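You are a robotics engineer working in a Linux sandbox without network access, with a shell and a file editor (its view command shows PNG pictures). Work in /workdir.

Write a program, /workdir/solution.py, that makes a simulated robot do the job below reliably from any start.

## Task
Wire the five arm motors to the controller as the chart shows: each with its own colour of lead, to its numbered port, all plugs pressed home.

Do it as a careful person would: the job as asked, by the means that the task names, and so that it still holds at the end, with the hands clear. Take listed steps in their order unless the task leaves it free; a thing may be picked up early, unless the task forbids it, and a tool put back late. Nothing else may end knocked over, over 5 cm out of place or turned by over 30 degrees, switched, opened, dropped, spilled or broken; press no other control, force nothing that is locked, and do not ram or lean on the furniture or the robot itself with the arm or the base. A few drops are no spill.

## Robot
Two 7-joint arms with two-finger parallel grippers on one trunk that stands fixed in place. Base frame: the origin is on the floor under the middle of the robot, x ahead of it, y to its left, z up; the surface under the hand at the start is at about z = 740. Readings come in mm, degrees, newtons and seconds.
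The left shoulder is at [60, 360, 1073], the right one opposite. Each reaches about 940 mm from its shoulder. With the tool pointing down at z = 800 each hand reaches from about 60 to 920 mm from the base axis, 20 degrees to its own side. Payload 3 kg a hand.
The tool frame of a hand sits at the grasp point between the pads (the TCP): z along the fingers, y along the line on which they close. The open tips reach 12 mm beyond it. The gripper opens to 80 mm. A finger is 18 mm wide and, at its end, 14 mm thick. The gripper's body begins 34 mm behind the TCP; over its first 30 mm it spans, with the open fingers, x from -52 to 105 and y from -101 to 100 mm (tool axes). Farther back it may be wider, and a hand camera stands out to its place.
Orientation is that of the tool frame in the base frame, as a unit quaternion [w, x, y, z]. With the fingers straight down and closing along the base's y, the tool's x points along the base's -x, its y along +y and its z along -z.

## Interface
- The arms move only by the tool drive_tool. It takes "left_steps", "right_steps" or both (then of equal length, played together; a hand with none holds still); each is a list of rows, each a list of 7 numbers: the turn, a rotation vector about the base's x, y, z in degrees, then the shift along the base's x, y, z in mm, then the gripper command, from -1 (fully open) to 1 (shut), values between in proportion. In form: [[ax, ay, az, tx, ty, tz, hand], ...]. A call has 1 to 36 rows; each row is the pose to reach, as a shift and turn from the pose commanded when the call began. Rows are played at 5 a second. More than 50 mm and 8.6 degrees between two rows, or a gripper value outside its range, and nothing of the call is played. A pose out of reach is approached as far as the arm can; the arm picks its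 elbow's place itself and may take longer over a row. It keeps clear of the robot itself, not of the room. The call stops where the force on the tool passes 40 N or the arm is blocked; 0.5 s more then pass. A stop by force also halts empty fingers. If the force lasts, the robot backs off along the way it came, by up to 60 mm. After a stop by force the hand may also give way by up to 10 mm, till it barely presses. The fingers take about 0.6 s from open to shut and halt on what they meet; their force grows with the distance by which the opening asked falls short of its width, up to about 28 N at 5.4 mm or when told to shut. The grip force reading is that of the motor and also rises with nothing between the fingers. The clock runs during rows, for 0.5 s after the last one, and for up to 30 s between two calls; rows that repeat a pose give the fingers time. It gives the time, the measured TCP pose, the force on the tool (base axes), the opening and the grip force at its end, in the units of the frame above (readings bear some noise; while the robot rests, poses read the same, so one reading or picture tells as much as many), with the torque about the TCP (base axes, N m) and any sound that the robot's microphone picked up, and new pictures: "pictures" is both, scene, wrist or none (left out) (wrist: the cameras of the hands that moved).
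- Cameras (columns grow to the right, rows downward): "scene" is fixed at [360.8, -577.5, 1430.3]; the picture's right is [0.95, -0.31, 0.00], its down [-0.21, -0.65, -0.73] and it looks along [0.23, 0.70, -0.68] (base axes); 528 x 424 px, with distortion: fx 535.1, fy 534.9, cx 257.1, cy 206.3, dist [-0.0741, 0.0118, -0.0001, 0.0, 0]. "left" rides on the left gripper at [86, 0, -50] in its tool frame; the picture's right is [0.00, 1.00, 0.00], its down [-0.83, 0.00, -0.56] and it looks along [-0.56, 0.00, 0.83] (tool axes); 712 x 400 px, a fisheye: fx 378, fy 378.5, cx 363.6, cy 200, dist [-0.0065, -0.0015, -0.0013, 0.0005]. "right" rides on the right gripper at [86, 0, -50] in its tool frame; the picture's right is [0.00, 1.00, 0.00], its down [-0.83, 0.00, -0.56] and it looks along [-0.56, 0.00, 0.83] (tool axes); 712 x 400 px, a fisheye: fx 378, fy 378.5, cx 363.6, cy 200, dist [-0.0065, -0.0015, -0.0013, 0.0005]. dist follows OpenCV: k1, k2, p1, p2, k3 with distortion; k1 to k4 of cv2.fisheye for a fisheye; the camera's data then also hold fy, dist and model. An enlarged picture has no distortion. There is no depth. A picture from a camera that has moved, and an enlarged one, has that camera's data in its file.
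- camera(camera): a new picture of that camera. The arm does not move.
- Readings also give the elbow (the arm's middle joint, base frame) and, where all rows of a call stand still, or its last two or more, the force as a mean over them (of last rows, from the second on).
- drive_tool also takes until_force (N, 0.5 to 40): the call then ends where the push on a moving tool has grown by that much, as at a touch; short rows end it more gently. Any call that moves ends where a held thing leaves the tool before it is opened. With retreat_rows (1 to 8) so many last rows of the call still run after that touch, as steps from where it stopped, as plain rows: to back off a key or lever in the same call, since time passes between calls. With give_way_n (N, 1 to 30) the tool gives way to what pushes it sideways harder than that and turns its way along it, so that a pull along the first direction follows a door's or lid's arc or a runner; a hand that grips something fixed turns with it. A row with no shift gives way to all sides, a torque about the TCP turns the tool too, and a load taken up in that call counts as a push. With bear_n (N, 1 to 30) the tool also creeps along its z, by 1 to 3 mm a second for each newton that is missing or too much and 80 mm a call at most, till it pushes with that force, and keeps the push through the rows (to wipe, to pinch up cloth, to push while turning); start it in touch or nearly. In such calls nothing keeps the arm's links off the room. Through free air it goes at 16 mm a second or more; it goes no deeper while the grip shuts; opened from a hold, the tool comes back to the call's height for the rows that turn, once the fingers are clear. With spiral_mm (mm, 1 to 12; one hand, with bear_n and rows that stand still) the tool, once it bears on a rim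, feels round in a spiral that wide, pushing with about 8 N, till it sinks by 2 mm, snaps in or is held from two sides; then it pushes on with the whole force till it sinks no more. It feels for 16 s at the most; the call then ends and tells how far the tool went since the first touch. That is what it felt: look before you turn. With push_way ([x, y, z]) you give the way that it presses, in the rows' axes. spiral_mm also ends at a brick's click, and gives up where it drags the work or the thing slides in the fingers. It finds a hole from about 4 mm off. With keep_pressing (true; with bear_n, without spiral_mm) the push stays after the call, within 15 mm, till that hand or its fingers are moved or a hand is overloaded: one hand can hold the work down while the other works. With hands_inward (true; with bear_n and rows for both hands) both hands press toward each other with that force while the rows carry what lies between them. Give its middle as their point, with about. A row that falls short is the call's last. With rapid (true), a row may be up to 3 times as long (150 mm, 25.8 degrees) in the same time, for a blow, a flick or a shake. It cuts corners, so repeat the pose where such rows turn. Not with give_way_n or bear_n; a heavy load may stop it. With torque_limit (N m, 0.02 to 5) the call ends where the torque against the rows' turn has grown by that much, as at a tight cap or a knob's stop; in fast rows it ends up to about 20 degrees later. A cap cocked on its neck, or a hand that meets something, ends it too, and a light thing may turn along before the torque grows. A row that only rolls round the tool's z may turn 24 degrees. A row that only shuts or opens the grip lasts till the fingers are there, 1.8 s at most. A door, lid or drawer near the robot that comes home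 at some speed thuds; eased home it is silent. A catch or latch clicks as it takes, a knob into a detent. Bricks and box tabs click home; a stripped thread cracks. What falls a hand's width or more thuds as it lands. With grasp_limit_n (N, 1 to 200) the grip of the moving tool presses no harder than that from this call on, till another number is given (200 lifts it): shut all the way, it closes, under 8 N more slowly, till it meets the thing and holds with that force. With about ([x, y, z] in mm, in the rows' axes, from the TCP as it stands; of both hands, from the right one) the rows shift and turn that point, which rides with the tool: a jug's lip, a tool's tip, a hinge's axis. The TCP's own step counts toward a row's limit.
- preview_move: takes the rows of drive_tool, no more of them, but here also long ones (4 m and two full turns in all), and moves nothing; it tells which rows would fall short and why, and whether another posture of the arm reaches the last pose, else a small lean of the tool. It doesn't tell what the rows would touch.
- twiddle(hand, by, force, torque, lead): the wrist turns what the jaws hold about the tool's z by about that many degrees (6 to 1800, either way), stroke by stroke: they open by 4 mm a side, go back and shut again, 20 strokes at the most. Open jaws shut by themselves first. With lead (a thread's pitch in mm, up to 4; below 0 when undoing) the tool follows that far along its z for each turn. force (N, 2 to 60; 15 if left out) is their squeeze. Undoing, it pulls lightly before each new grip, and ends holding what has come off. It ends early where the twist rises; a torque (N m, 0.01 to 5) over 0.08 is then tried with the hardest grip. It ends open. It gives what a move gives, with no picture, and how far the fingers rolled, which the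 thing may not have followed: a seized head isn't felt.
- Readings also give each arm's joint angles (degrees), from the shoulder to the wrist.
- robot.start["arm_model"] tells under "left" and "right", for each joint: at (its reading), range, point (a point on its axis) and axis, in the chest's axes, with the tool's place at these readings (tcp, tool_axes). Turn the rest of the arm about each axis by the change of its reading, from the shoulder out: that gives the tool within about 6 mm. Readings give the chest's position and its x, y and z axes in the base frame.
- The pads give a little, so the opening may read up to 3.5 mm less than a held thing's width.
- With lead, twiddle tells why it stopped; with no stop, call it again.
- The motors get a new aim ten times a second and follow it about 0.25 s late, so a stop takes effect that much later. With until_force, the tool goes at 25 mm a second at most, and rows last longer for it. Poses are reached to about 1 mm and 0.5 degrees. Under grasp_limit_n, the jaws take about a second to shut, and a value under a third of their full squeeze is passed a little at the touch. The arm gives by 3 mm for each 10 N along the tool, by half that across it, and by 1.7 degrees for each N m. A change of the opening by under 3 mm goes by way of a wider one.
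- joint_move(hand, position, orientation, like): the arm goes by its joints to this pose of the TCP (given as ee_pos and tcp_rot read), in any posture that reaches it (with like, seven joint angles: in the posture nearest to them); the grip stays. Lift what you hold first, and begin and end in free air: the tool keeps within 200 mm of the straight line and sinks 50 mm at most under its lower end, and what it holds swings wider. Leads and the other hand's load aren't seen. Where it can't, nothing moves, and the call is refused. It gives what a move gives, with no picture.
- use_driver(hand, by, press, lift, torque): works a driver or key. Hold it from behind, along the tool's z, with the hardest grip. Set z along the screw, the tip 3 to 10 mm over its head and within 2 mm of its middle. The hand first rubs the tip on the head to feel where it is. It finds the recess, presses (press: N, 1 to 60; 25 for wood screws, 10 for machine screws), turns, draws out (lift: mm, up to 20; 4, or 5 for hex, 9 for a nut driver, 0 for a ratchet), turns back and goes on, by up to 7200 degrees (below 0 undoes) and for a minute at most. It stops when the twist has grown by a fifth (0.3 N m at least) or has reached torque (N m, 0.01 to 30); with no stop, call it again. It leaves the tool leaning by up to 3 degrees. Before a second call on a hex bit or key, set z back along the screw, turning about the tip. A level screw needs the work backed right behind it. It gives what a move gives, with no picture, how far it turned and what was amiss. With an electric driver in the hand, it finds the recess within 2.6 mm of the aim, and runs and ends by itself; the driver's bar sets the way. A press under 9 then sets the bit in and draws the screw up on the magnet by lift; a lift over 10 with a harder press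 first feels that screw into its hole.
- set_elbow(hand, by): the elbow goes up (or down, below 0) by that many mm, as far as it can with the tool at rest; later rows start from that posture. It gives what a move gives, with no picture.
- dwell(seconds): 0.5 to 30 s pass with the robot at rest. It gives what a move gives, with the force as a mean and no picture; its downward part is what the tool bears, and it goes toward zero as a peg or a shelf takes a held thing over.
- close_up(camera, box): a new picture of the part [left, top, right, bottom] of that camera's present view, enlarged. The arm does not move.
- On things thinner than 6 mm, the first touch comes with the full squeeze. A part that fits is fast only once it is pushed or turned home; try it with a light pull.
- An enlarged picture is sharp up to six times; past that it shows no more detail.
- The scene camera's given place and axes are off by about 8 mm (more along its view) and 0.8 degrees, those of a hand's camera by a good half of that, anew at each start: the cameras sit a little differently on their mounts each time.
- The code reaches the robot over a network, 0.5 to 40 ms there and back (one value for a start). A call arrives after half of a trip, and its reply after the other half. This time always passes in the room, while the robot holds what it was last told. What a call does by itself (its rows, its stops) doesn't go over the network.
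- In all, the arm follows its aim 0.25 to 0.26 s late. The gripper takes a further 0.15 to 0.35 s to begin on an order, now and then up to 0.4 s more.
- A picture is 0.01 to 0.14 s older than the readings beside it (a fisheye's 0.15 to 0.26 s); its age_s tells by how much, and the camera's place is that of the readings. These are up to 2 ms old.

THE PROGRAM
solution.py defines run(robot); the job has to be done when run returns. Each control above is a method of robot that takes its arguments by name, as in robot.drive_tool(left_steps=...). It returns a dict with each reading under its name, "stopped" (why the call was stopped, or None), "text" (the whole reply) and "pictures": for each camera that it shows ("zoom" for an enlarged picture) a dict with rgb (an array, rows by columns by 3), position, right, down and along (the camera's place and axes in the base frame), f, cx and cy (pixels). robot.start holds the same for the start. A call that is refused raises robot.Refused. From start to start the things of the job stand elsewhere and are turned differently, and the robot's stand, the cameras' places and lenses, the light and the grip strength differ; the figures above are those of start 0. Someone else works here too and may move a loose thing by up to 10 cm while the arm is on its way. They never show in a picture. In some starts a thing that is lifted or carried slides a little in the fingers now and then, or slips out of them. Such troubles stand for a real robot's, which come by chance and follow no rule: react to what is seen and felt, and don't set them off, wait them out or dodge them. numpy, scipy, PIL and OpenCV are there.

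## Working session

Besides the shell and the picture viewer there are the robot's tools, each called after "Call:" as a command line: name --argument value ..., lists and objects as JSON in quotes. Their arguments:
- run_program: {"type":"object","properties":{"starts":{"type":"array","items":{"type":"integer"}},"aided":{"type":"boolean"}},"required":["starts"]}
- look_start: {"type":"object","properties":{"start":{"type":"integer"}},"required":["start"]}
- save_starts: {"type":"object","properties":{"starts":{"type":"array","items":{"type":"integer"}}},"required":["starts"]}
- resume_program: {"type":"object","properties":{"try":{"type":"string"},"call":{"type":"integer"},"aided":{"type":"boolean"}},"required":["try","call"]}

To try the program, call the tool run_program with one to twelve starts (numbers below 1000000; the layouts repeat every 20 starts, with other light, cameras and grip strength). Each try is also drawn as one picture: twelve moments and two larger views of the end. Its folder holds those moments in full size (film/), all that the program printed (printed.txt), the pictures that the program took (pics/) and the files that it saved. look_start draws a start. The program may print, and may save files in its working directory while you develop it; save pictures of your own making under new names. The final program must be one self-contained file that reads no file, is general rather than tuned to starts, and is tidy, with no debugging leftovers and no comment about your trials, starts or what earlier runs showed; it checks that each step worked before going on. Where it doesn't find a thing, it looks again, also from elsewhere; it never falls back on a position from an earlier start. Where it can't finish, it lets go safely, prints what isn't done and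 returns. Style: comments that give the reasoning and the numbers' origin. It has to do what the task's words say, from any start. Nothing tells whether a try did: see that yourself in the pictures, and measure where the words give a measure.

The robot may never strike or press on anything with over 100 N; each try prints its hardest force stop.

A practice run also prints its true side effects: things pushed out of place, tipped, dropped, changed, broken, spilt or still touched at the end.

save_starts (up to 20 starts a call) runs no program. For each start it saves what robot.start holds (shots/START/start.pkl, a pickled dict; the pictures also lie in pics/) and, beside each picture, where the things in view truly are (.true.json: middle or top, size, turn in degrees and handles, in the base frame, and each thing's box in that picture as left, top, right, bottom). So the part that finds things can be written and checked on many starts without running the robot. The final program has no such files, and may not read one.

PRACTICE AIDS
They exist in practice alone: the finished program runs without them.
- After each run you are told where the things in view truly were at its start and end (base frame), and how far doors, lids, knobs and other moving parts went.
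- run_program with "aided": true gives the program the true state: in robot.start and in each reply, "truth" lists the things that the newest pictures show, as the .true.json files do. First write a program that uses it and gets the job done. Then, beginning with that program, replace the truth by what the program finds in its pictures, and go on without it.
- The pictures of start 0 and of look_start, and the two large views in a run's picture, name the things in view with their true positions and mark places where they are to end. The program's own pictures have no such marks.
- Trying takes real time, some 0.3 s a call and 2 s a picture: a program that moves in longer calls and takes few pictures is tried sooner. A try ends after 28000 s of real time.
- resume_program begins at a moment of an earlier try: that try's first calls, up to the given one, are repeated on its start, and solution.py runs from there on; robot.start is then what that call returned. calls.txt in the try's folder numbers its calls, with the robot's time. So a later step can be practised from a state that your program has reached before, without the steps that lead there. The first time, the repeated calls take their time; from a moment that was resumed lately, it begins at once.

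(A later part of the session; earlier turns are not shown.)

View /workdir/m.png

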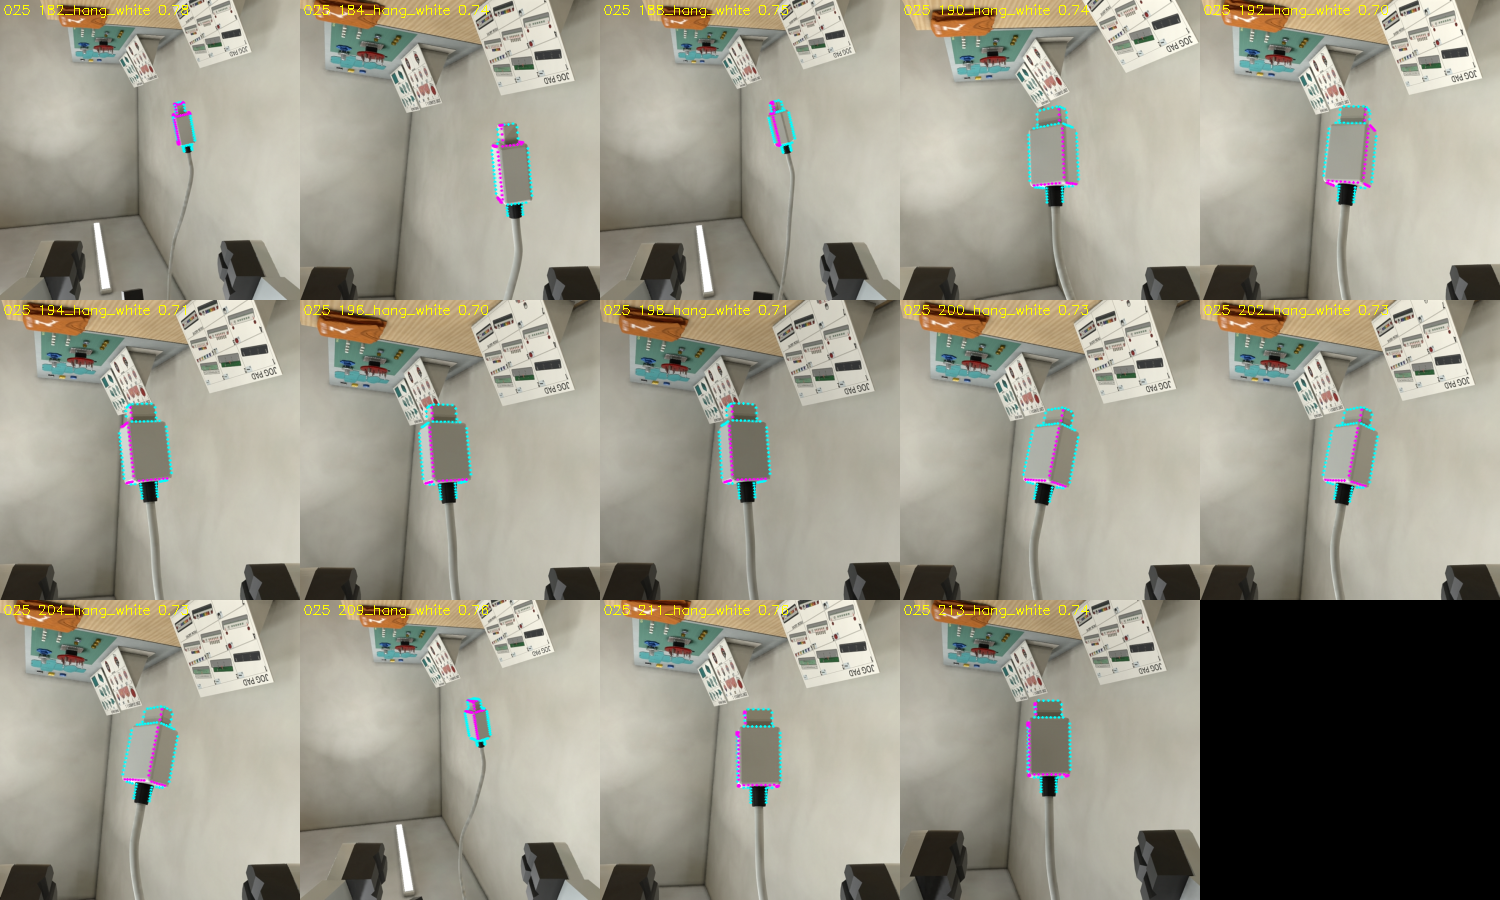

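```bash
cd /workdir && wc -l src/*.py && cat src/a_base.py
```

```text
  372 src/a_base.py
  197 src/b_plugs.py
  156 src/c_arms.py
  489 src/d_job.py
 1214 total
"""Wire five arm motors to their controller, as the chart on the table shows.

A lead lies flat, but its plugs go into the sockets from above, so both plugs need a new grip.
For each lead the arm that will reach its port is the "port hand", the other the "motor hand":

1. The port hand lifts the lead by one plug, so that the other plug hangs nose down.
2. The motor hand takes the hanging plug from the side and offers its rear to the port hand,
   which lets the first plug go and grips this one from behind.
3. The motor hand takes the plug that now hangs, slanting, so that it can set it from the front.
4. The port hand presses its plug into the port, then the motor hand its plug into the motor.

The next step always follows from what the hands are felt to hold, so a slip only sets the
sequence back. Lengths are in mm, angles in degrees. Sizes of things were measured in pictures.
"""
import itertools

import cv2
import numpy as np
from scipy.optimize import least_squares, linear_sum_assignment
from scipy.signal import fftconvolve
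from scipy.spatial.transform import Rotation

HANDS = ('left', 'right')
SIDE = {'left': 1, 'right': -1}
OTHER = {'left': 'right', 'right': 'left'}
UP = np.array([0.0, 0.0, 1.0])
COLOURS = ('red', 'yellow', 'green', 'blue', 'white')
MOTORS = ('WAIST', 'SHOULDER', 'ELBOW', 'WRIST', 'GRIPPER')
PORTS = ('1', '2', '3', '4', '5')

# Board frame: origin in the rim of the middle motor's socket, x toward the controller, z up.
# Motors and ports both count from the left, 62 apart; the rims are 50 above the table.
SOCKETS = {name: np.array([x, 62.0 * (2 - row), 0.0])
           for x, names in ((0, MOTORS), (109, PORTS)) for row, name in enumerate(names)}
BOARD_HEIGHT = 50
TABLE_Z = 740

# Plug frame: origin in the body's front face, z along the nose, y across the 17 mm width.
BODY, NOSE = 24.0, 7.7


class Trouble(Exception):
    """A step did not work; the job goes on from whatever the hands still hold."""


# ---------------------------------------------------------------------------------- geometry

def unit(v):
    return v / (np.linalg.norm(v, axis=-1, keepdims=True) + 1e-12)


def turn(vector):
    return Rotation.from_rotvec(vector, degrees=True).as_matrix()


def rotvec(R):
    return Rotation.from_matrix(R).as_rotvec(degrees=True)


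def heading(angle):
    return np.array([np.cos(np.radians(angle)), np.sin(np.radians(angle)), 0.0])


def azimuth(v):
    return np.degrees(np.arctan2(v[1], v[0]))


def elevation(v):
    return np.degrees(np.arctan2(v[2], np.hypot(v[0], v[1])))


def wrap(angle, period=360):
    return (angle + period / 2) % period - period / 2


def aim(angle, pitch):
    """Tool axes for fingers that point toward an azimuth and down by pitch, the camera below."""
    ahead, t = heading(angle), np.radians(pitch)
    x, z = -UP * np.cos(t) - ahead * np.sin(t), ahead * np.cos(t) - UP * np.sin(t)
    return np.column_stack([x, np.cross(z, x), z])


def inward(hand):
    return -90 * SIDE[hand]


def grid(*axes):
    return np.stack(np.meshgrid(*axes, indexing='ij'), -1).astype(float)


class Pose:
    """A frame's origin p and axes R; calling it carries points out of that frame."""

    def __init__(self, p, R=np.eye(3)):
        self.p, self.R = np.array(p, float), R

    def __call__(self, points):
        return self.p + np.asarray(points) @ self.R.T

    def __matmul__(self, other):
        return Pose(self(other.p), self.R @ other.R)

    def __add__(self, shift):
        return Pose(self.p + shift, self.R)

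    def inverse(self):
        return Pose(-self.p @ self.R, self.R.T)

    def back(self, distance):
        return self + -distance * self.R[:, 2]


def depth_in(points, low, high):
    """How far points lie inside a box; below zero outside it."""
    return np.minimum(points - low, np.subtract(high, points)).min(-1)


# ---------------------------------------------------------------------------------- pictures

class View:
    """A picture with its camera. seat: the mount's error (shift, turn) in the camera's axes."""

    def __init__(self, picture, seat=np.zeros(6)):
        self.picture, self.rgb = picture, picture['rgb']
        axes = np.array([picture[k] for k in ('right', 'down', 'along')], float).T
        self.position = picture['position'] + axes @ seat[:3]
        self.axes = axes @ turn(seat[3:])
        self.focal = np.array([picture['f'], picture.get('fy', picture['f'])])
        self.centre = np.array([picture['cx'], picture['cy']])

    def project(self, points):
        X = (points - self.position) @ self.axes
        r = np.hypot(X[..., 0], X[..., 1]) + 1e-9
        k = self.picture.get('dist', (0, 0))
        if self.picture.get('model') == 'fisheye':
            t = np.arctan2(r, X[..., 2])
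            spread = t * np.polyval([k[3], k[2], k[1], k[0], 1], t * t)
        else:
            t = r / np.maximum(X[..., 2], 1e-3)
            spread = t * np.polyval([k[1], k[0], 1], np.minimum(t * t, 1))
        return self.centre + self.focal * X[..., :2] * (spread / r)[..., None]

    def ray(self, pixel):
        """The line of sight through a pixel of an enlarged (undistorted) picture."""
        return self.axes @ unit(np.r_[(pixel - self.centre) / self.focal, 1.0])

    def scale(self, point):
        """Pixels for each mm at that point."""
        return self.focal[0] / np.linalg.norm(point - self.position)

    def sample(self, image, points):
        """The image's values where the points appear; NaN outside it."""
        uv = self.project(points).astype(np.float32)
        values = cv2.remap(image.astype(np.float32, copy=False), uv.reshape(-1, *uv.shape[-2:]),
                           None, cv2.INTER_LINEAR, borderValue=(np.nan,) * 4)
        return values.reshape(uv.shape[:-1] + image.shape[2:])


def tint(rgb, colour):
    """How much each pixel has a lead's colour, 0 to 1. Ratios keep shade from mattering."""
    r, g, b = np.moveaxis(rgb.astype(np.float32), -1, 0)
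    total = r + g + b + 30
    # The second number is the excess that the lead's plastic shows. The other terms keep out
    # orange, bare wood and the mat's bluish green. White is what has no other colour.
    excess, full = {'red': (r - np.maximum(g, b) - 2 * np.abs(g - b), 0.3),
                    'yellow': (np.minimum(r, g) - b - 0.5 * np.abs(r - g) - 0.06 * total, 0.2),
                    'green': (g - np.maximum(r, b) - 0.7 * np.maximum(b - r, 0), 0.17),
                    'blue': (b - np.maximum(r, g) - 0.03 * total, 0.16),
                    'white': (total, 4)}[colour]
    return np.clip(excess / total / full, 0, 1)


def correlate(image, pattern):
    return fftconvolve(image, pattern[::-1, ::-1].conj(), 'valid').real


def blobs(mask, least_width):
    """Areas and centres (column, row) of the mask's parts that are at least that many px wide."""
    disc = cv2.getStructuringElement(cv2.MORPH_ELLIPSE, (int(least_width) | 1,) * 2)
    solid = cv2.morphologyEx(mask.astype(np.uint8), cv2.MORPH_OPEN, disc)
    _, _, stats, centres = cv2.connectedComponentsWithStats(solid)
    return zip(stats[1:, cv2.CC_STAT_AREA], centres[1:])


# --------------------------------------------------------------------------- board and chart

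MOTOR_ROW = ([-24, -145, -50], [18, 145, 0])
CONTROLLER = ([79, -148, -50], [133, 148, 0])


def search(points, rate, middle, span, steps):
    """The best rated upright pose for a pattern of points, and its rating.

    middle and span are x, y and yaw, steps the first grid's; finer grids follow round the best.
    """
    best, span, steps = (np.array(v, float) for v in (middle, span, steps))
    for _ in range(3):
        tried = best + grid(*map(np.arange, -span, span + 1e-6, steps)).reshape(-1, 3)
        turned = points @ turn(tried[:, 2:] * UP).transpose(0, 2, 1)
        score = np.nan_to_num(rate(turned + (tried * [1, 1, 0])[:, None]), nan=-1)
        best, span, steps = tried[score.argmax()], 2 * steps, steps / 3
    return Pose(best * [1, 1, 0], turn(best[2] * UP)), score.max()


def find_board(views):
    """The board's pose to about 15 mm: two rows whose tops are dark in every view."""
    rows = 62 * np.arange(-2, 3)
    # Pairs of points inside and outside an edge, off the print: both rears and both ends.
    edges = [(grid([7], rows), grid([28], rows)), (grid([118], rows), grid([146], rows))]
    edges += [(grid([-4, 6, 104, 113, 122], [134 * end]), grid([-4, 6, 104, 113, 122], [160 * end]))
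              for end in (-1, 1)]
    points = np.c_[np.concatenate([side.reshape(5, 2) for edge in edges for side in edge]),
                   np.full(40, TABLE_Z + BOARD_HEIGHT)]
    images = []
    for view in views:
        _, g, b = np.moveaxis(view.rgb + 10.0, -1, 0)
        light = np.log(np.clip(g, 55, 120)) + 2 * np.clip(1 - b / g, 0.05, 0.25)  # the mat counts as light
        images.append(cv2.GaussianBlur(light, (0, 0), 4))

    def rate(world):
        light = np.fmax.reduce([view.sample(image, world) for view, image in zip(views, images)])
        contrast = np.diff(light.reshape(-1, 4, 2, 5), axis=2)[:, :, 0]
        return contrast.mean((1, 2)) - 0.5 * contrast.std((1, 2))

    place, score = search(points, rate, [600, 0, 0], [204, 300, 30], [12, 12, 6])
    if score < 0.2:
        raise Trouble('the board is not in sight')
    return place + (TABLE_Z + BOARD_HEIGHT) * UP


def find_socket(view, place, radius, sizes=(1,)):
    """The middle of a socket's bright rim (9.1 x 14.3, 0.85 wide) near a pose, or None."""
    pitch = 0.25
    n = int(radius / pitch)
    plane = grid(np.arange(-26 - n, 27 + n), np.arange(-37 - n, 38 + n), [0])[:, :, 0] * pitch
    flat = view.sample(view.rgb[..., 0], place(plane))
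    if np.isnan(flat).mean() > 0.6:
        return None
    flat, scores = np.nan_to_num(flat).astype(float), []
    for size in sizes:
        outside = (np.abs(plane[n:-n, n:-n, :2]) / size - [4.55, 7.15]).max(-1)
        band = 1.0 * ((outside > -1) & (outside < 1.5))
        rim = np.clip(1.4 - np.abs(outside + 0.425) / 0.5, 0, 1)
        rim = band * (rim - np.average(rim, weights=band))
        spread = correlate(flat ** 2 + 1, band) - correlate(flat, band) ** 2 / band.sum()
        scores.append(correlate(flat, rim) / np.sqrt(spread * (rim ** 2).sum()))
    score = max(scores, key=np.max)
    i, j = np.unravel_index(score.argmax(), score.shape)
    if score[i, j] < 0.65 or not (0 < i < 2 * n and 0 < j < 2 * n):
        return None
    peak = [(c - a) / (2 * (2 * b - a - c) + 1e-9)
            for a, b, c in (score[i - 1:i + 2, j], score[i, j - 1:j + 2])]
    return place([(i + peak[0] - n) * pitch, (j + peak[1] - n) * pitch, 0])


def calibrate(board, pictures):
    """The board's exact pose and both cameras' seats, from (hand, picture) pairs of the board.

    A seat error turns with the hand and the board does not, which tells the two apart.
    """
    def unpack(x):
        return (Pose(board.p + x[:3], turn(x[3] * UP) @ board.R),
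                {'left': x[4:10], 'right': x[10:16]}, x[16:].reshape(-1, 3))

    def misses(x):
        place, seats, wobble = unpack(x)
        views = [View(picture, seats[hand]) for hand, picture in pictures]
        seen = [(view.project(place(rims[:, :3]) + shift) - rims[:, 3:]).ravel() / view.scale(place.p) / 0.12
                for view, shift, rims in zip(views, wobble, sightings)]
        # Rims are found to about 0.12, each picture's pose is off by about 0.4, and the table's
        # height is given.
        return np.concatenate(seen + [wobble.ravel() / 0.4, [x[2] / 0.4],
                                      x[4:16] / np.tile([8, 8, 8, 0.6, 0.6, 0.6], 2)])

    x = np.zeros(16 + 3 * len(pictures))
    # At first a camera may sit 12 mm too high or low, which changes a rim's size by 6 %.
    for radius, sizes in ((26, (0.95, 1, 1.05)), (4, (1,))):
        place, seats, _ = unpack(x)
        sightings = []
        for hand, picture in pictures:
            view = View(picture, seats[hand])
            rims = [(socket, find_socket(view, place @ Pose(socket), radius, sizes))
                    for socket in SOCKETS.values()]
            sightings.append(np.reshape([[*socket, *view.project(rim)] for socket, rim in rims
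                                         if rim is not None], (-1, 5)))
        if min(sum(len(rims) for (owner, _), rims in zip(pictures, sightings) if owner == hand)
               for hand in HANDS) < 8:
            raise Trouble('too few sockets are seen')
        for loss in ('soft_l1', 'cauchy'):
            x = least_squares(misses, x, loss=loss, f_scale=2, max_nfev=25).x
    return unpack(x)[:2]


# The chart is an A3 sheet that leans back by 28. Chart frame: origin under the middle of the
# sheet, x to the rear, y to the reader's left. ROWS are measured up the sheet.
SLOPE = np.array([np.sin(np.radians(28)), 0, np.cos(np.radians(28))])
ROWS = 209 - 44.5 * np.arange(5)


def on_sheet(right, up):
    across, along = np.meshgrid(right, up)
    return along[..., None] * SLOPE - across[..., None] * np.array([0, 1, 0])


def find_chart(views, board):
    """The chart's pose, by its column of colour bars and of digits on even paper."""
    ink = on_sheet([-50, -30, -10, 80, 100, 121, 165], ROWS).reshape(-1, 3)
    paper = np.concatenate([on_sheet([-203, -64, 137, 195], ROWS).reshape(-1, 3),
                            on_sheet([-45, 35, 115], ROWS - 18).reshape(-1, 3),
                            on_sheet([-45, 115], ROWS + 18).reshape(-1, 3)])
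    images = [cv2.GaussianBlur(np.log(view.rgb.min(-1) + 15.0), (0, 0), 1.5) for view in views]

    def rate(world):
        light = np.array([view.sample(image, world) for view, image in zip(views, images)])
        dark, even = np.split(np.nan_to_num(light, nan=4.0), [len(ink)], -1)
        return (even.mean(-1) - dark.mean(-1) - 0.5 * even.std(-1)).mean(0)

    table = (board.p[2] - BOARD_HEIGHT) * UP
    place, score = search(np.concatenate([ink, paper]) + table, rate,
                          [*board([270, 0, 0])[:2], 0], [140, 276, 30], [10, 12, 6])
    if score < 0.3:
        raise Trouble('the chart is not in sight')
    return place + table


def glyphs(ink, shape):
    """The ink's bounding box at a standard size, ready to be correlated."""
    rows, columns = np.flatnonzero(ink.sum(1) > 1), np.flatnonzero(ink.sum(0) > 1)
    if min(len(rows), len(columns)) < 3:
        return np.zeros(shape[0] * shape[1])
    box = ink[rows[0]:rows[-1] + 1, columns[0]:columns[-1] + 1].astype(np.float32)
    box = cv2.GaussianBlur(cv2.resize(box, shape, interpolation=cv2.INTER_AREA), (0, 0), 1.2)
    return unit(box.ravel() - box.mean())


def likeness(cell, words, shape):
    """How well the print in a cell of the chart matches each of the words."""
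    grey = np.nan_to_num(cell.mean(-1))
    seen = glyphs(grey < np.percentile(grey, [5, 90]).mean(), shape)
    # The chart's letters have no serifs, but its 1 has a foot.
    drawn = [cv2.putText(np.zeros((80, 400), np.uint8), word, (10, 62),
                         cv2.FONT_HERSHEY_COMPLEX if word == '1' else cv2.FONT_HERSHEY_SIMPLEX,
                         2, 1, 7) for word in words]
    return [seen @ glyphs(ink, shape) for ink in drawn]


def read_chart(views, chart):
    """[(motor, colour, port)]. Each value is used once, which settles doubtful ones."""
    scores = np.zeros((3, 5, 5))
    for view, (row, up) in itertools.product(views, enumerate(ROWS)):
        def cell(left, right, half):
            sheet = on_sheet(np.arange(left, right, 0.5), up - np.arange(-half, half, 0.5))
            return view.sample(view.rgb, chart(sheet))
        bar = np.nan_to_num(cell(85, 120, 6))
        scores[0, row] += likeness(cell(-202, -63, 16), MOTORS, (80, 14))
        scores[1, row] += [tint(bar, colour).mean() for colour in COLOURS]
        scores[2, row] += likeness(cell(142, 190, 19), PORTS, (14, 20))
    picks = [linear_sum_assignment(score, maximize=True)[1] for score in scores]
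    # Swapping any two rows' values must make the reading clearly worse.
    for score, pick in zip(scores / len(views), picks):
        chosen = score[:, pick]
        loss = chosen.diagonal() + chosen.diagonal()[:, None] - chosen - chosen.T
        if loss[~np.eye(5, dtype=bool)].min() < 0.1:
            raise Trouble('the chart cannot be read')
    return [(MOTORS[m], COLOURS[c], PORTS[p]) for m, c, p in zip(*picks)]


def chart_depth(points, chart):
    """How far points lie inside the chart's stand (420 wide, 193 deep, 265 high)."""
    local = chart.inverse()(points)
    behind = local[..., 0] * SLOPE[2] - local[..., 2] * SLOPE[0]
    return np.minimum(behind, depth_in(local, [0, -210, -50], [193, 210, 265]))
```

```bash
cd /workdir && cat src/b_plugs.py
```

```text
# ------------------------------------------------------------------------------------- plugs

# Body, nose and the cable's black boot as rounded boxes: middle, half sizes, radius of the edges.
PARTS = (([0, 0, -BODY / 2], [6.35, 8.65, BODY / 2 + 0.15], 2.2),
         ([0, 0, NOSE / 2 - 2], [3.3, 5.6, NOSE / 2 + 2.1], 1.0),
         ([0, 0, -BODY - 3.5], [3.15, 3.15, 6.5], 3.15))
MIDDLE = [0, 0, -BODY / 2]


def plug_edges():
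    """Places along all edges: the rounding's axis, its direction, both faces, radius, part."""
    rows = []
    for part, (middle, half, radius) in enumerate(PARTS):
        for a, b, c in ((0, 1, 2), (1, 2, 0), (2, 0, 1)):
            length = half[a] - radius - 0.5
            for sb, sc, t in itertools.product((-1, 1), (-1, 1), np.linspace(-1, 1, int(half[a]))):
                along, one, two = np.eye(3)[[a, b, c]] * [[1], [sb], [sc]]
                core = middle + along * t * length + one * (half[b] - radius) + two * (half[c] - radius)
                if length > 0 and (part != 1 or core[2] > 0.5):
                    rows.append((core, along, one, two, radius, part))
    return [np.array(column) for column in zip(*rows)]


EDGES = plug_edges()


def plug_outline(eyes):
    """Edge points, their normals across the line of sight and their weights, for each eye."""
    core, along, one, two, radius, part = EDGES
    sight = core - eyes[:, None]
    faces = ((sight * one).sum(-1) < 0).astype(int) + ((sight * two).sum(-1) < 0)
    normal = unit(np.cross(along, sight))
    normal *= np.sign((normal * (one + two)).sum(-1) + 1e-9)[..., None]
    points = core + radius[:, None] * np.where((faces == 1)[..., None], normal, unit(one + two))
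    # An edge with one face in view is an outline; with two it is a crease, which shows less.
    weight = ((faces == 1) + 0.3 * (faces == 2) * (part < 2)) * np.linalg.norm(
        np.cross(along, unit(sight)), axis=-1)
    for k, (middle, half, _) in enumerate(PARTS):
        ends = [(np.add(middle, np.multiply(half, end)) - points) / (eyes[:, None] - points + 1e-9)
                for end in (-1, 1)]
        weight *= (part == k) | (np.minimum(*ends).max(-1).clip(0) > np.maximum(*ends).min(-1))
    return points, normal, weight


def fit_plug(view, colour, seeds, slack, shows=None):
    """(score, pose) of the plug whose edges match the picture best; the score is their share.

    Each seed is drawn to ever nearer edges. slack: how far it is expected to be off, along and
    about the plug's axes. shows: tells which points are not covered by fingers or a socket.
    """
    p0, R0 = np.array([seed.p for seed in seeds]), np.array([seed.R for seed in seeds])
    p, R = p0, R0
    image = np.dstack([1.8 * np.log(view.rgb + np.float32(100)), 0.7 * tint(view.rgb, colour)])
    stiff = np.diag(1 / np.r_[slack[:3], np.radians(slack[3:])] ** 2)
    steps = np.linspace(-1, 1, 14)
    between = (steps[1:] + steps[:-1]) / 2
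    for reach, rounds, kept in ((4.5, 2, 40), (3, 2, 20), (2, 2, 10), (1.4, 2, 6), (1, 2, 6), (0.7, 3, 1)):
        reach = max(reach, 3.5 / view.scale(p[0]))  # an edge is some 3 px wide
        blurred = cv2.GaussianBlur(image, (0, 0), max(0.5, 0.08 * reach * view.scale(p[0])))
        for _ in range(rounds):
            points, normal, weight = plug_outline(np.einsum('sji,sj->si', R, view.position - p))
            world, across = p[:, None] + points @ R.transpose(0, 2, 1), normal @ R.transpose(0, 2, 1)
            if shows:
                weight *= shows(world)
            profile = view.sample(blurred, world[:, :, None] + across[:, :, None] * reach * steps[:, None])
            jump = np.nan_to_num(np.linalg.norm(np.diff(profile, axis=2), axis=-1))
            faint = 0.02 + 4 * np.percentile(jump, 25)  # less than this is shading or grain
            jump = np.maximum(jump - np.median(jump, axis=-1, keepdims=True), 0)
            best = (np.sqrt(jump) * np.exp(-between ** 2)).argmax(-1).clip(1, len(between) - 2)
            a, b, c = (np.take_along_axis(jump, best[..., None] + k, -1)[..., 0] for k in (-1, 0, 1))
            offset = reach * (between[best] + (steps[1] - steps[0]) * (c - a) / (a + b + c + 1e-6))
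            clear = weight * (1 - 1 / (1 + ((a + b + c) / faint) ** 2))
            J = np.concatenate([normal, np.cross(points, normal)], -1)
            drift = np.c_[np.einsum('sji,sj->si', R, p - p0), np.radians(rotvec(R0.transpose(0, 2, 1) @ R))]
            miss = offset
            for width in (0.6, 0.3, 0.2):
                trust = clear / (1 + (miss / (width * reach)) ** 2) ** 2 / (0.7 * reach) ** 2
                JW = J.transpose(0, 2, 1) * trust[:, None]
                move = np.linalg.solve(JW @ J + stiff,
                                       JW @ offset[..., None] - stiff @ drift[..., None])[..., 0]
                miss = offset - np.einsum('ski,si->sk', J, move)
            p, R = p + np.einsum('sij,sj->si', R, move[:, :3]), R @ turn(np.degrees(move[:, 3:]))
        score = (clear * np.exp(-(miss / (0.3 * reach)) ** 2)).sum(1) / (weight.sum(1) + 1)
        p, R, p0, R0 = (array[np.argsort(-score)[:kept]] for array in (p, R, p0, R0))
    return score.max(), Pose(p[0], R[0])


def hanging_plug(view, colour, guess, spread=1):
    """(score, pose) of a plug that hangs somewhere in the view, about as the guess does.

    White plugs hardly differ from a wall, but their edges are sharp. So outlines of many
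    attitudes and sizes are slid over the directions of the picture's edges, to seed the fit.
    """
    middle = guess(MIDDLE)
    shrink = 0.8 / view.scale(middle)  # to 1.25 mm a pixel
    image = cv2.GaussianBlur(np.log(view.rgb + np.float32(20)), (0, 0), 1.2)
    # As a squared complex number a gradient keeps its direction and loses its sign.
    field = ((cv2.Scharr(image, -1, 1, 0) + 1j * cv2.Scharr(image, -1, 0, 1)) ** 2).sum(2)
    field /= abs(field) + 12 * np.median(abs(field)) + 0.01
    field = cv2.resize(np.dstack([field.real, field.imag, abs(field)]), None, None, shrink, shrink, cv2.INTER_AREA)
    plain = 1 - cv2.medianBlur(np.uint8(255 * field[..., 2]), 11)[5:-5, 5:-5] / np.float32(255)  # unlike a poster
    field = np.pad(cv2.GaussianBlur(field[..., :2], (0, 0), 0.9) @ np.complex64([1, 1j]), 20)
    field /= abs(field) + 0.15  # or the cable, which is all edge, would outshine the plug
    sight = middle - view.position
    level = unit(np.cross(sight, UP))
    poses, matches = [], []
    for far, yaw, sway, nod in itertools.product(
            1.13 ** np.arange(-1 - spread, 2 + spread), (0, 45, 90, 135),
            12 * np.arange(-1 - 2 * spread, 2 + 2 * spread), 20 * np.arange(-0.5 - spread, 1 + spread)):
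        R = turn(sway * np.cross(level, UP) + nod * level) @ turn(yaw * UP) @ guess.R
        pose = Pose(view.position + far * sight, R).back(-BODY / 2)
        points, normal, weight = (part[0] for part in plug_outline(pose.inverse()([view.position])))
        at = view.project(pose(points))
        across = unit(view.project(pose(points + 0.1 * normal)) - at) @ [1, 1j]
        pattern = np.zeros((51, 51), np.complex64)
        column, row = np.rint((at - view.project(middle)) * shrink + 25).astype(int).clip(0, 50).T
        weight = weight * (2 - EDGES[1][:, 2])  # crosswise edges tell it from cable and wood grain
        np.add.at(pattern, (row, column), across ** 2 * weight / np.sqrt(weight.sum()))
        poses.append(pose)
        matches.append(correlate(field, pattern))
    # A lamp or a finger may match best, so the seeds are shared out among several places.
    pixels, seeds = grid(*map(np.arange, plain.shape)), []
    off = np.linalg.norm(pixels - view.project(middle)[::-1] * shrink + 5, axis=-1)
    matches = matches * np.float32(plain * np.exp(-(off / 110) ** 2))  # it seldom hangs over 50 from the guess
    for share in (40, 20, 15, 10, 10):
        near = np.linalg.norm(pixels - pixels.reshape(-1, 2)[matches.max(0).argmax()], axis=-1) < 18
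        for k in np.argsort(-matches[:, near].max(1))[:share]:
            ray = view.ray((pixels[near][matches[k, near].argmax(), ::-1] + 25.5 - 20) / shrink)
            swing = turn(np.degrees(np.cross(unit(sight), ray)))
            seeds.append(Pose(view.position, swing) @ (poses[k] + -view.position))
        matches[:, near] = 0
    fits = [fit_plug(view, colour, seeds, [12, 12, 12, 15, 15, 25])]
    # A plug turned the other way has much the same outline, so all turns get a second chance.
    seeds = [fits[0][1] @ Pose([0, 0, 0], turn(yaw * UP)) + far * (fits[0][1].p - view.position)
             for yaw in range(0, 180, 15) for far in (-0.05, 0, 0.05)]
    fits.append(fit_plug(view, colour, seeds, [12, 12, 12, 15, 15, 15]))
    # Few true fits score under 0.62; then the search is widened once.
    if spread == 1 and max(score for score, _ in fits) < 0.62:
        fits.append(hanging_plug(view, colour, guess, 2))
    return max(fits, key=lambda fit: fit[0])


def held_plug(view, colour, tool, last):
    """(score, pose) of a plug between the pads; it can only have slid or turned in their plane."""
    def shows(points):
        inside = tool.inverse()(points)  # the pads dent and hide the outline
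        return (((depth_in(inside, [-11, -99, -99], [11, 99, 13]) < 0) | (abs(inside[..., 1]) < 7))
                & np.isfinite(view.sample(view.rgb[..., 0], points)))

    seeds = [tool @ Pose(last.p + [x, 0, z]) @ Pose([0, 0, 0], last.R) @ Pose(MIDDLE, turn([0, tilt, 0]))
             @ Pose(np.negative(MIDDLE))
             for x in (-4, 0, 4) for z in (-4, 0, 4) for tilt in (-15, 0, 15)]
    return fit_plug(view, colour, seeds, [6, 1, 6, 2, 15, 2], shows)


def body_colour(view, plug):
    """The mean colour of a plug's body."""
    return view.sample(view.rgb, plug(grid([-2, 2], [-3, 0, 3], [-16, -12, -8]))).mean((0, 1, 2))


def is_colour(rgb, colour):
    return max(COLOURS, key=lambda other: tint(rgb, other)) == colour


def lying_plugs(view, colour, surface):
    """[(score, pose)] of that colour's plugs whose middles lie on a 1 mm grid of points.

    Laid on that surface, a body's blob is centred whatever the viewpoint. White is brighter than
    mat and wood in its weakest channel, at a level that depends on the exposure.
    """
    flat, levels = ((view.sample(view.rgb.min(-1), surface), (55, 72, 94, 122, 158, 205)) if colour == 'white'
                    else (view.sample(tint(view.rgb, colour), surface), (0.3, 0.55)))
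    middles, found = [np.divide(flat.shape, 2)], []  # the grid is laid round the likeliest place
    for level in levels:
        for area, (j, i) in blobs(flat > level, 9):
            if 200 < area < 1300 and all(np.hypot(i - k, j - m) > 4 for k, m in middles):
                middles.append((i, j))
    for middle in (surface[int(i), int(j)] for i, j in middles if np.isfinite(flat[int(i), int(j)])):
        seeds = [Pose(middle, aim(angle, 0)).back(back - BODY / 2)
                 for angle in range(0, 360, 20) for back in (-2, 3, 8)]
        score, plug = fit_plug(view, colour, seeds, [0.5, 8, 8, 20, 2, 2])
        body = body_colour(view, plug @ Pose([-3, 0, 0]))
        boot = view.sample(view.rgb, plug(grid([-2], [-1.5, 0, 1.5], [-27, -29, -31]))).max(-1).min()
        # With colour and black boot, plugs score over 0.85 and patches of mat or wood about 0.55.
        score += 0.3 * tint(body, colour) + 0.25 * min(np.log((body.max() + 10) / (boot + 10)), 1.5)
        if score > 0.8 and is_colour(body, colour):
            found.append((score, plug))
    return found


def is_home(view, colour, home):
    """Whether that colour's plug sits in a socket; one that is not latched stands 6 proud."""
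    score, plug = fit_plug(view, colour, [home.back(proud) for proud in (0, 3.5, 7)], [1, 1, 4, 2, 2, 2],
                           lambda points: points[..., 2] > home.p[2] + 0.5)
    return score > 0.3 and plug.p[2] < home.p[2] + 3 and is_colour(body_colour(view, plug), colour)
```

```bash
cd /workdir && cat src/c_arms.py
```

```text
# -------------------------------------------------------------------------------------- arms

def reach_left(hand, pose):
    """How far the arm is from being stretched out at a pose; the lengths are the arm model's."""
    way = pose.back(207).p - [60, 360 * SIDE[hand], 1073]
    along = way @ pose.R[:, 2]
    # The last joint lets the hand point from 209 inward to 119 outward of the arm's direction;
    # 10 of that are kept for a hand that leans.
    swing = wrap((azimuth(pose.R[:, 1]) - 90 - azimuth(way)) * SIDE[hand] + 45)
    return min(719 - np.hypot(along, np.linalg.norm(way - along * pose.R[:, 2]) - 88),
               3 * (154 - abs(swing)))


def hand_points(opening):
    """Corners of the fingers, and of body, camera and wrist, in the tool's frame."""
    fingers = grid([-9, 9], np.outer([-1, 1], opening / 2 + np.array([0, 14])).ravel(), [12, -10])
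    bulk = [grid([-32, 32], np.linspace(-100, 100, 9), [-34, -100]), grid([-52], [-35, 35], [-53, -89]),
            grid([83, 111], [-14, 14], [-56, -84]), grid([-50, 0, 50], [-50, 0, 50], [-140, -200])]
    return fingers.reshape(-1, 3), np.concatenate([part.reshape(-1, 3) for part in bulk])


def rows_for(start, poses):
    return [[*rotvec(pose.R @ start.R.T), *(pose.p - start.p)] for pose in poses]


class Arms:
    """Moves, grips, pictures and sounds of both arms."""

    def __init__(self, robot):
        self.robot, self.reading = robot, robot.start
        self.opening = dict.fromkeys(HANDS, 80)
        self.seats = dict.fromkeys(HANDS, np.zeros(6))
        self.first = {hand: (self.pose(hand), robot.start['pictures'][hand]) for hand in HANDS}
        self.sounds, self.shut = [], set()
        self.asked = {hand: self.pose(hand).p for hand in HANDS}

    def pose(self, hand):
        w, *xyz = self.reading[hand + '_tcp_rot']
        return Pose(self.reading[hand + '_ee_pos'], Rotation.from_quat([*xyz, w]).as_matrix())

    def width(self, hand):
        return self.reading[hand + '_gripper_width']

    def drive(self, rows, **options):
        """Play each hand's rows (turn and shift); returns why the call was stopped, or None."""
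        steps = {hand + '_steps': [[*map(float, row), 1 - self.opening[hand] / 40] for row in rows[hand]]
                 for hand in rows}
        gripping = [hand for hand in self.shut if self.width(hand) > 10]
        self.reading = self.robot.drive_tool(**steps, **options)
        for line in self.reading['text'].splitlines():
            if line.startswith('heard'):
                self.sounds += [sound for sound in ('snap', 'pop') if sound in line]
        stop = self.reading['stopped']
        for hand in rows:
            self.asked[hand] = (self.pose(hand).p if stop or 'bear_n' in options
                                else self.asked[hand] + rows[hand][-1][3:])
        if any(self.width(hand) < 10 for hand in gripping):
            raise Trouble('a plug slipped from the fingers')
        return stop

    def go(self, *legs, step=45, rest=1, **options):
        """Move through legs, each {hand: pose}, by step mm a row; True if a touch ended it.

        The joints stick within a millimetre or two of their aim, at random, so the start is
        taken half way between where the hand was sent and where it is.
        Yaw is interpolated within the wrist's range and never the short way across its stop.
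        """
        def state(hand, pose):
            yaw, roll, pitch = Rotation.from_matrix(pose.R @ aim(0, 0).T).as_euler('ZXY', degrees=True)
            return np.r_[pose.p, wrap(yaw + 70 * SIDE[hand]), roll, pitch]

        def pose_of(hand, values):
            R = Rotation.from_euler('ZXY', values[3:] - [70 * SIDE[hand], 0, 0], degrees=True)
            return Pose(values[:3], R.as_matrix() @ aim(0, 0))

        hands = [hand for hand in HANDS if any(hand in leg for leg in legs)]
        for hand in hands:
            self.asked[hand] = (self.asked[hand] + self.pose(hand).p) / 2
        corners = [{hand: Pose(self.asked[hand], self.pose(hand).R) for hand in hands}]
        for leg in legs:
            corners.append({**corners[-1], **leg})
        states = np.array([[state(hand, corner[hand]) for hand in hands] for corner in corners])
        change = np.diff(states, axis=0)
        # A row may be 50 mm and 8.6 degrees long; the first and last two are eased.
        times = np.r_[0, np.maximum(np.linalg.norm(change[..., :3], axis=-1) / step,
                                    np.linalg.norm(change[..., 3:], axis=-1) / 7).max(1).cumsum()]
        speeds = np.r_[0.25, 0.6, np.ones(int(times[-1])), 0.6, 0.25] if times[-1] > 1 else np.ones(1)
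        ticks = times[-1] * np.r_[0, speeds.cumsum() / speeds.sum(), np.ones(rest)]
        paths = {hand: [pose_of(hand, values) for values in
                        np.transpose([np.interp(ticks, times, column) for column in states[:, k].T])]
                 for k, hand in enumerate(hands)}
        for k in range(0, len(ticks) - 1, 36):
            stop = self.drive({hand: rows_for(path[k], path[k + 1:k + 37]) for hand, path in paths.items()},
                              **options)
            if stop and 'as much as was asked' in stop:
                return True
            if stop:
                # The way the arms came is the only one that is known to be free.
                k = min(range(len(ticks)), key=lambda k: sum(sum(self.miss(hand, paths[hand][k])) for hand in hands))
                self.drive({hand: rows_for(self.pose(hand), path[k::-1][:4]) for hand, path in paths.items()})
                raise Trouble(stop)
        if not options and any(self.miss(hand, corners[-1][hand])[0] > 12 for hand in hands):
            raise Trouble('an arm fell short')
        return False

    def miss(self, hand, goal):
        pose = self.pose(hand)
        return np.linalg.norm(goal.p - pose.p), np.linalg.norm(rotvec(goal.R @ pose.R.T))

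    def settle(self, hand, goal, within):
        """Go to a pose in free air and correct until it reads right."""
        for _ in range(6):
            shift, angle = self.miss(hand, goal)
            if shift < within and angle < within + 0.3:
                break
            self.go({hand: goal}, step=15, rest=0)

    def creep(self, hand, goal):
        """The last stretch of a way. A touch just short of the goal will do, an earlier one not."""
        if not self.go({hand: goal}, step=5, rest=0, until_force=7):
            self.settle(hand, goal, 1.3)
        elif self.miss(hand, goal)[0] > 5:
            raise Trouble('the hand touched something')

    def jaws(self, hand, opening):
        """Set the opening (0 grips) and return the width that the fingers come to."""
        self.opening[hand] = opening
        self.shut.discard(hand)
        self.drive({hand: np.zeros((1, 6))})
        if not opening:
            self.shut.add(hand)
        return self.width(hand)

    def untwist(self):
        """Left to itself an upper arm winds round, and the elbow may swing out toward a wall."""
        for hand in HANDS:
            joints = list(self.reading[hand + '_joint angles'])
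            if abs(joints[2] - 15) > 25:
                joints[0], joints[2] = joints[0] + joints[2] - 15, 15
                self.reading = self.robot.joint_move(hand=hand, position=self.reading[hand + '_ee_pos'],
                                                     orientation=self.reading[hand + '_tcp_rot'], like=joints)

    def look(self, hand):
        return View(self.robot.camera(camera=hand)['pictures'][hand], self.seats[hand])

    def zoom(self, hand, point, radius):
        """An enlarged view round a point. The camera rides on the hand, so any picture aims it."""
        tool, picture = self.first[hand]
        view, point = View(picture, self.seats[hand]), (tool @ self.pose(hand).inverse())(point)
        size = np.array(view.rgb.shape[1::-1])
        half = min(radius * view.scale(point), size[1] / 2)
        centre = view.project(point).clip(half, size - half)
        reply = self.robot.close_up(camera=hand, box=[int(v) for v in (*centre - half, *centre + half)])
        return View(reply['pictures']['zoom'], self.seats[hand])
```

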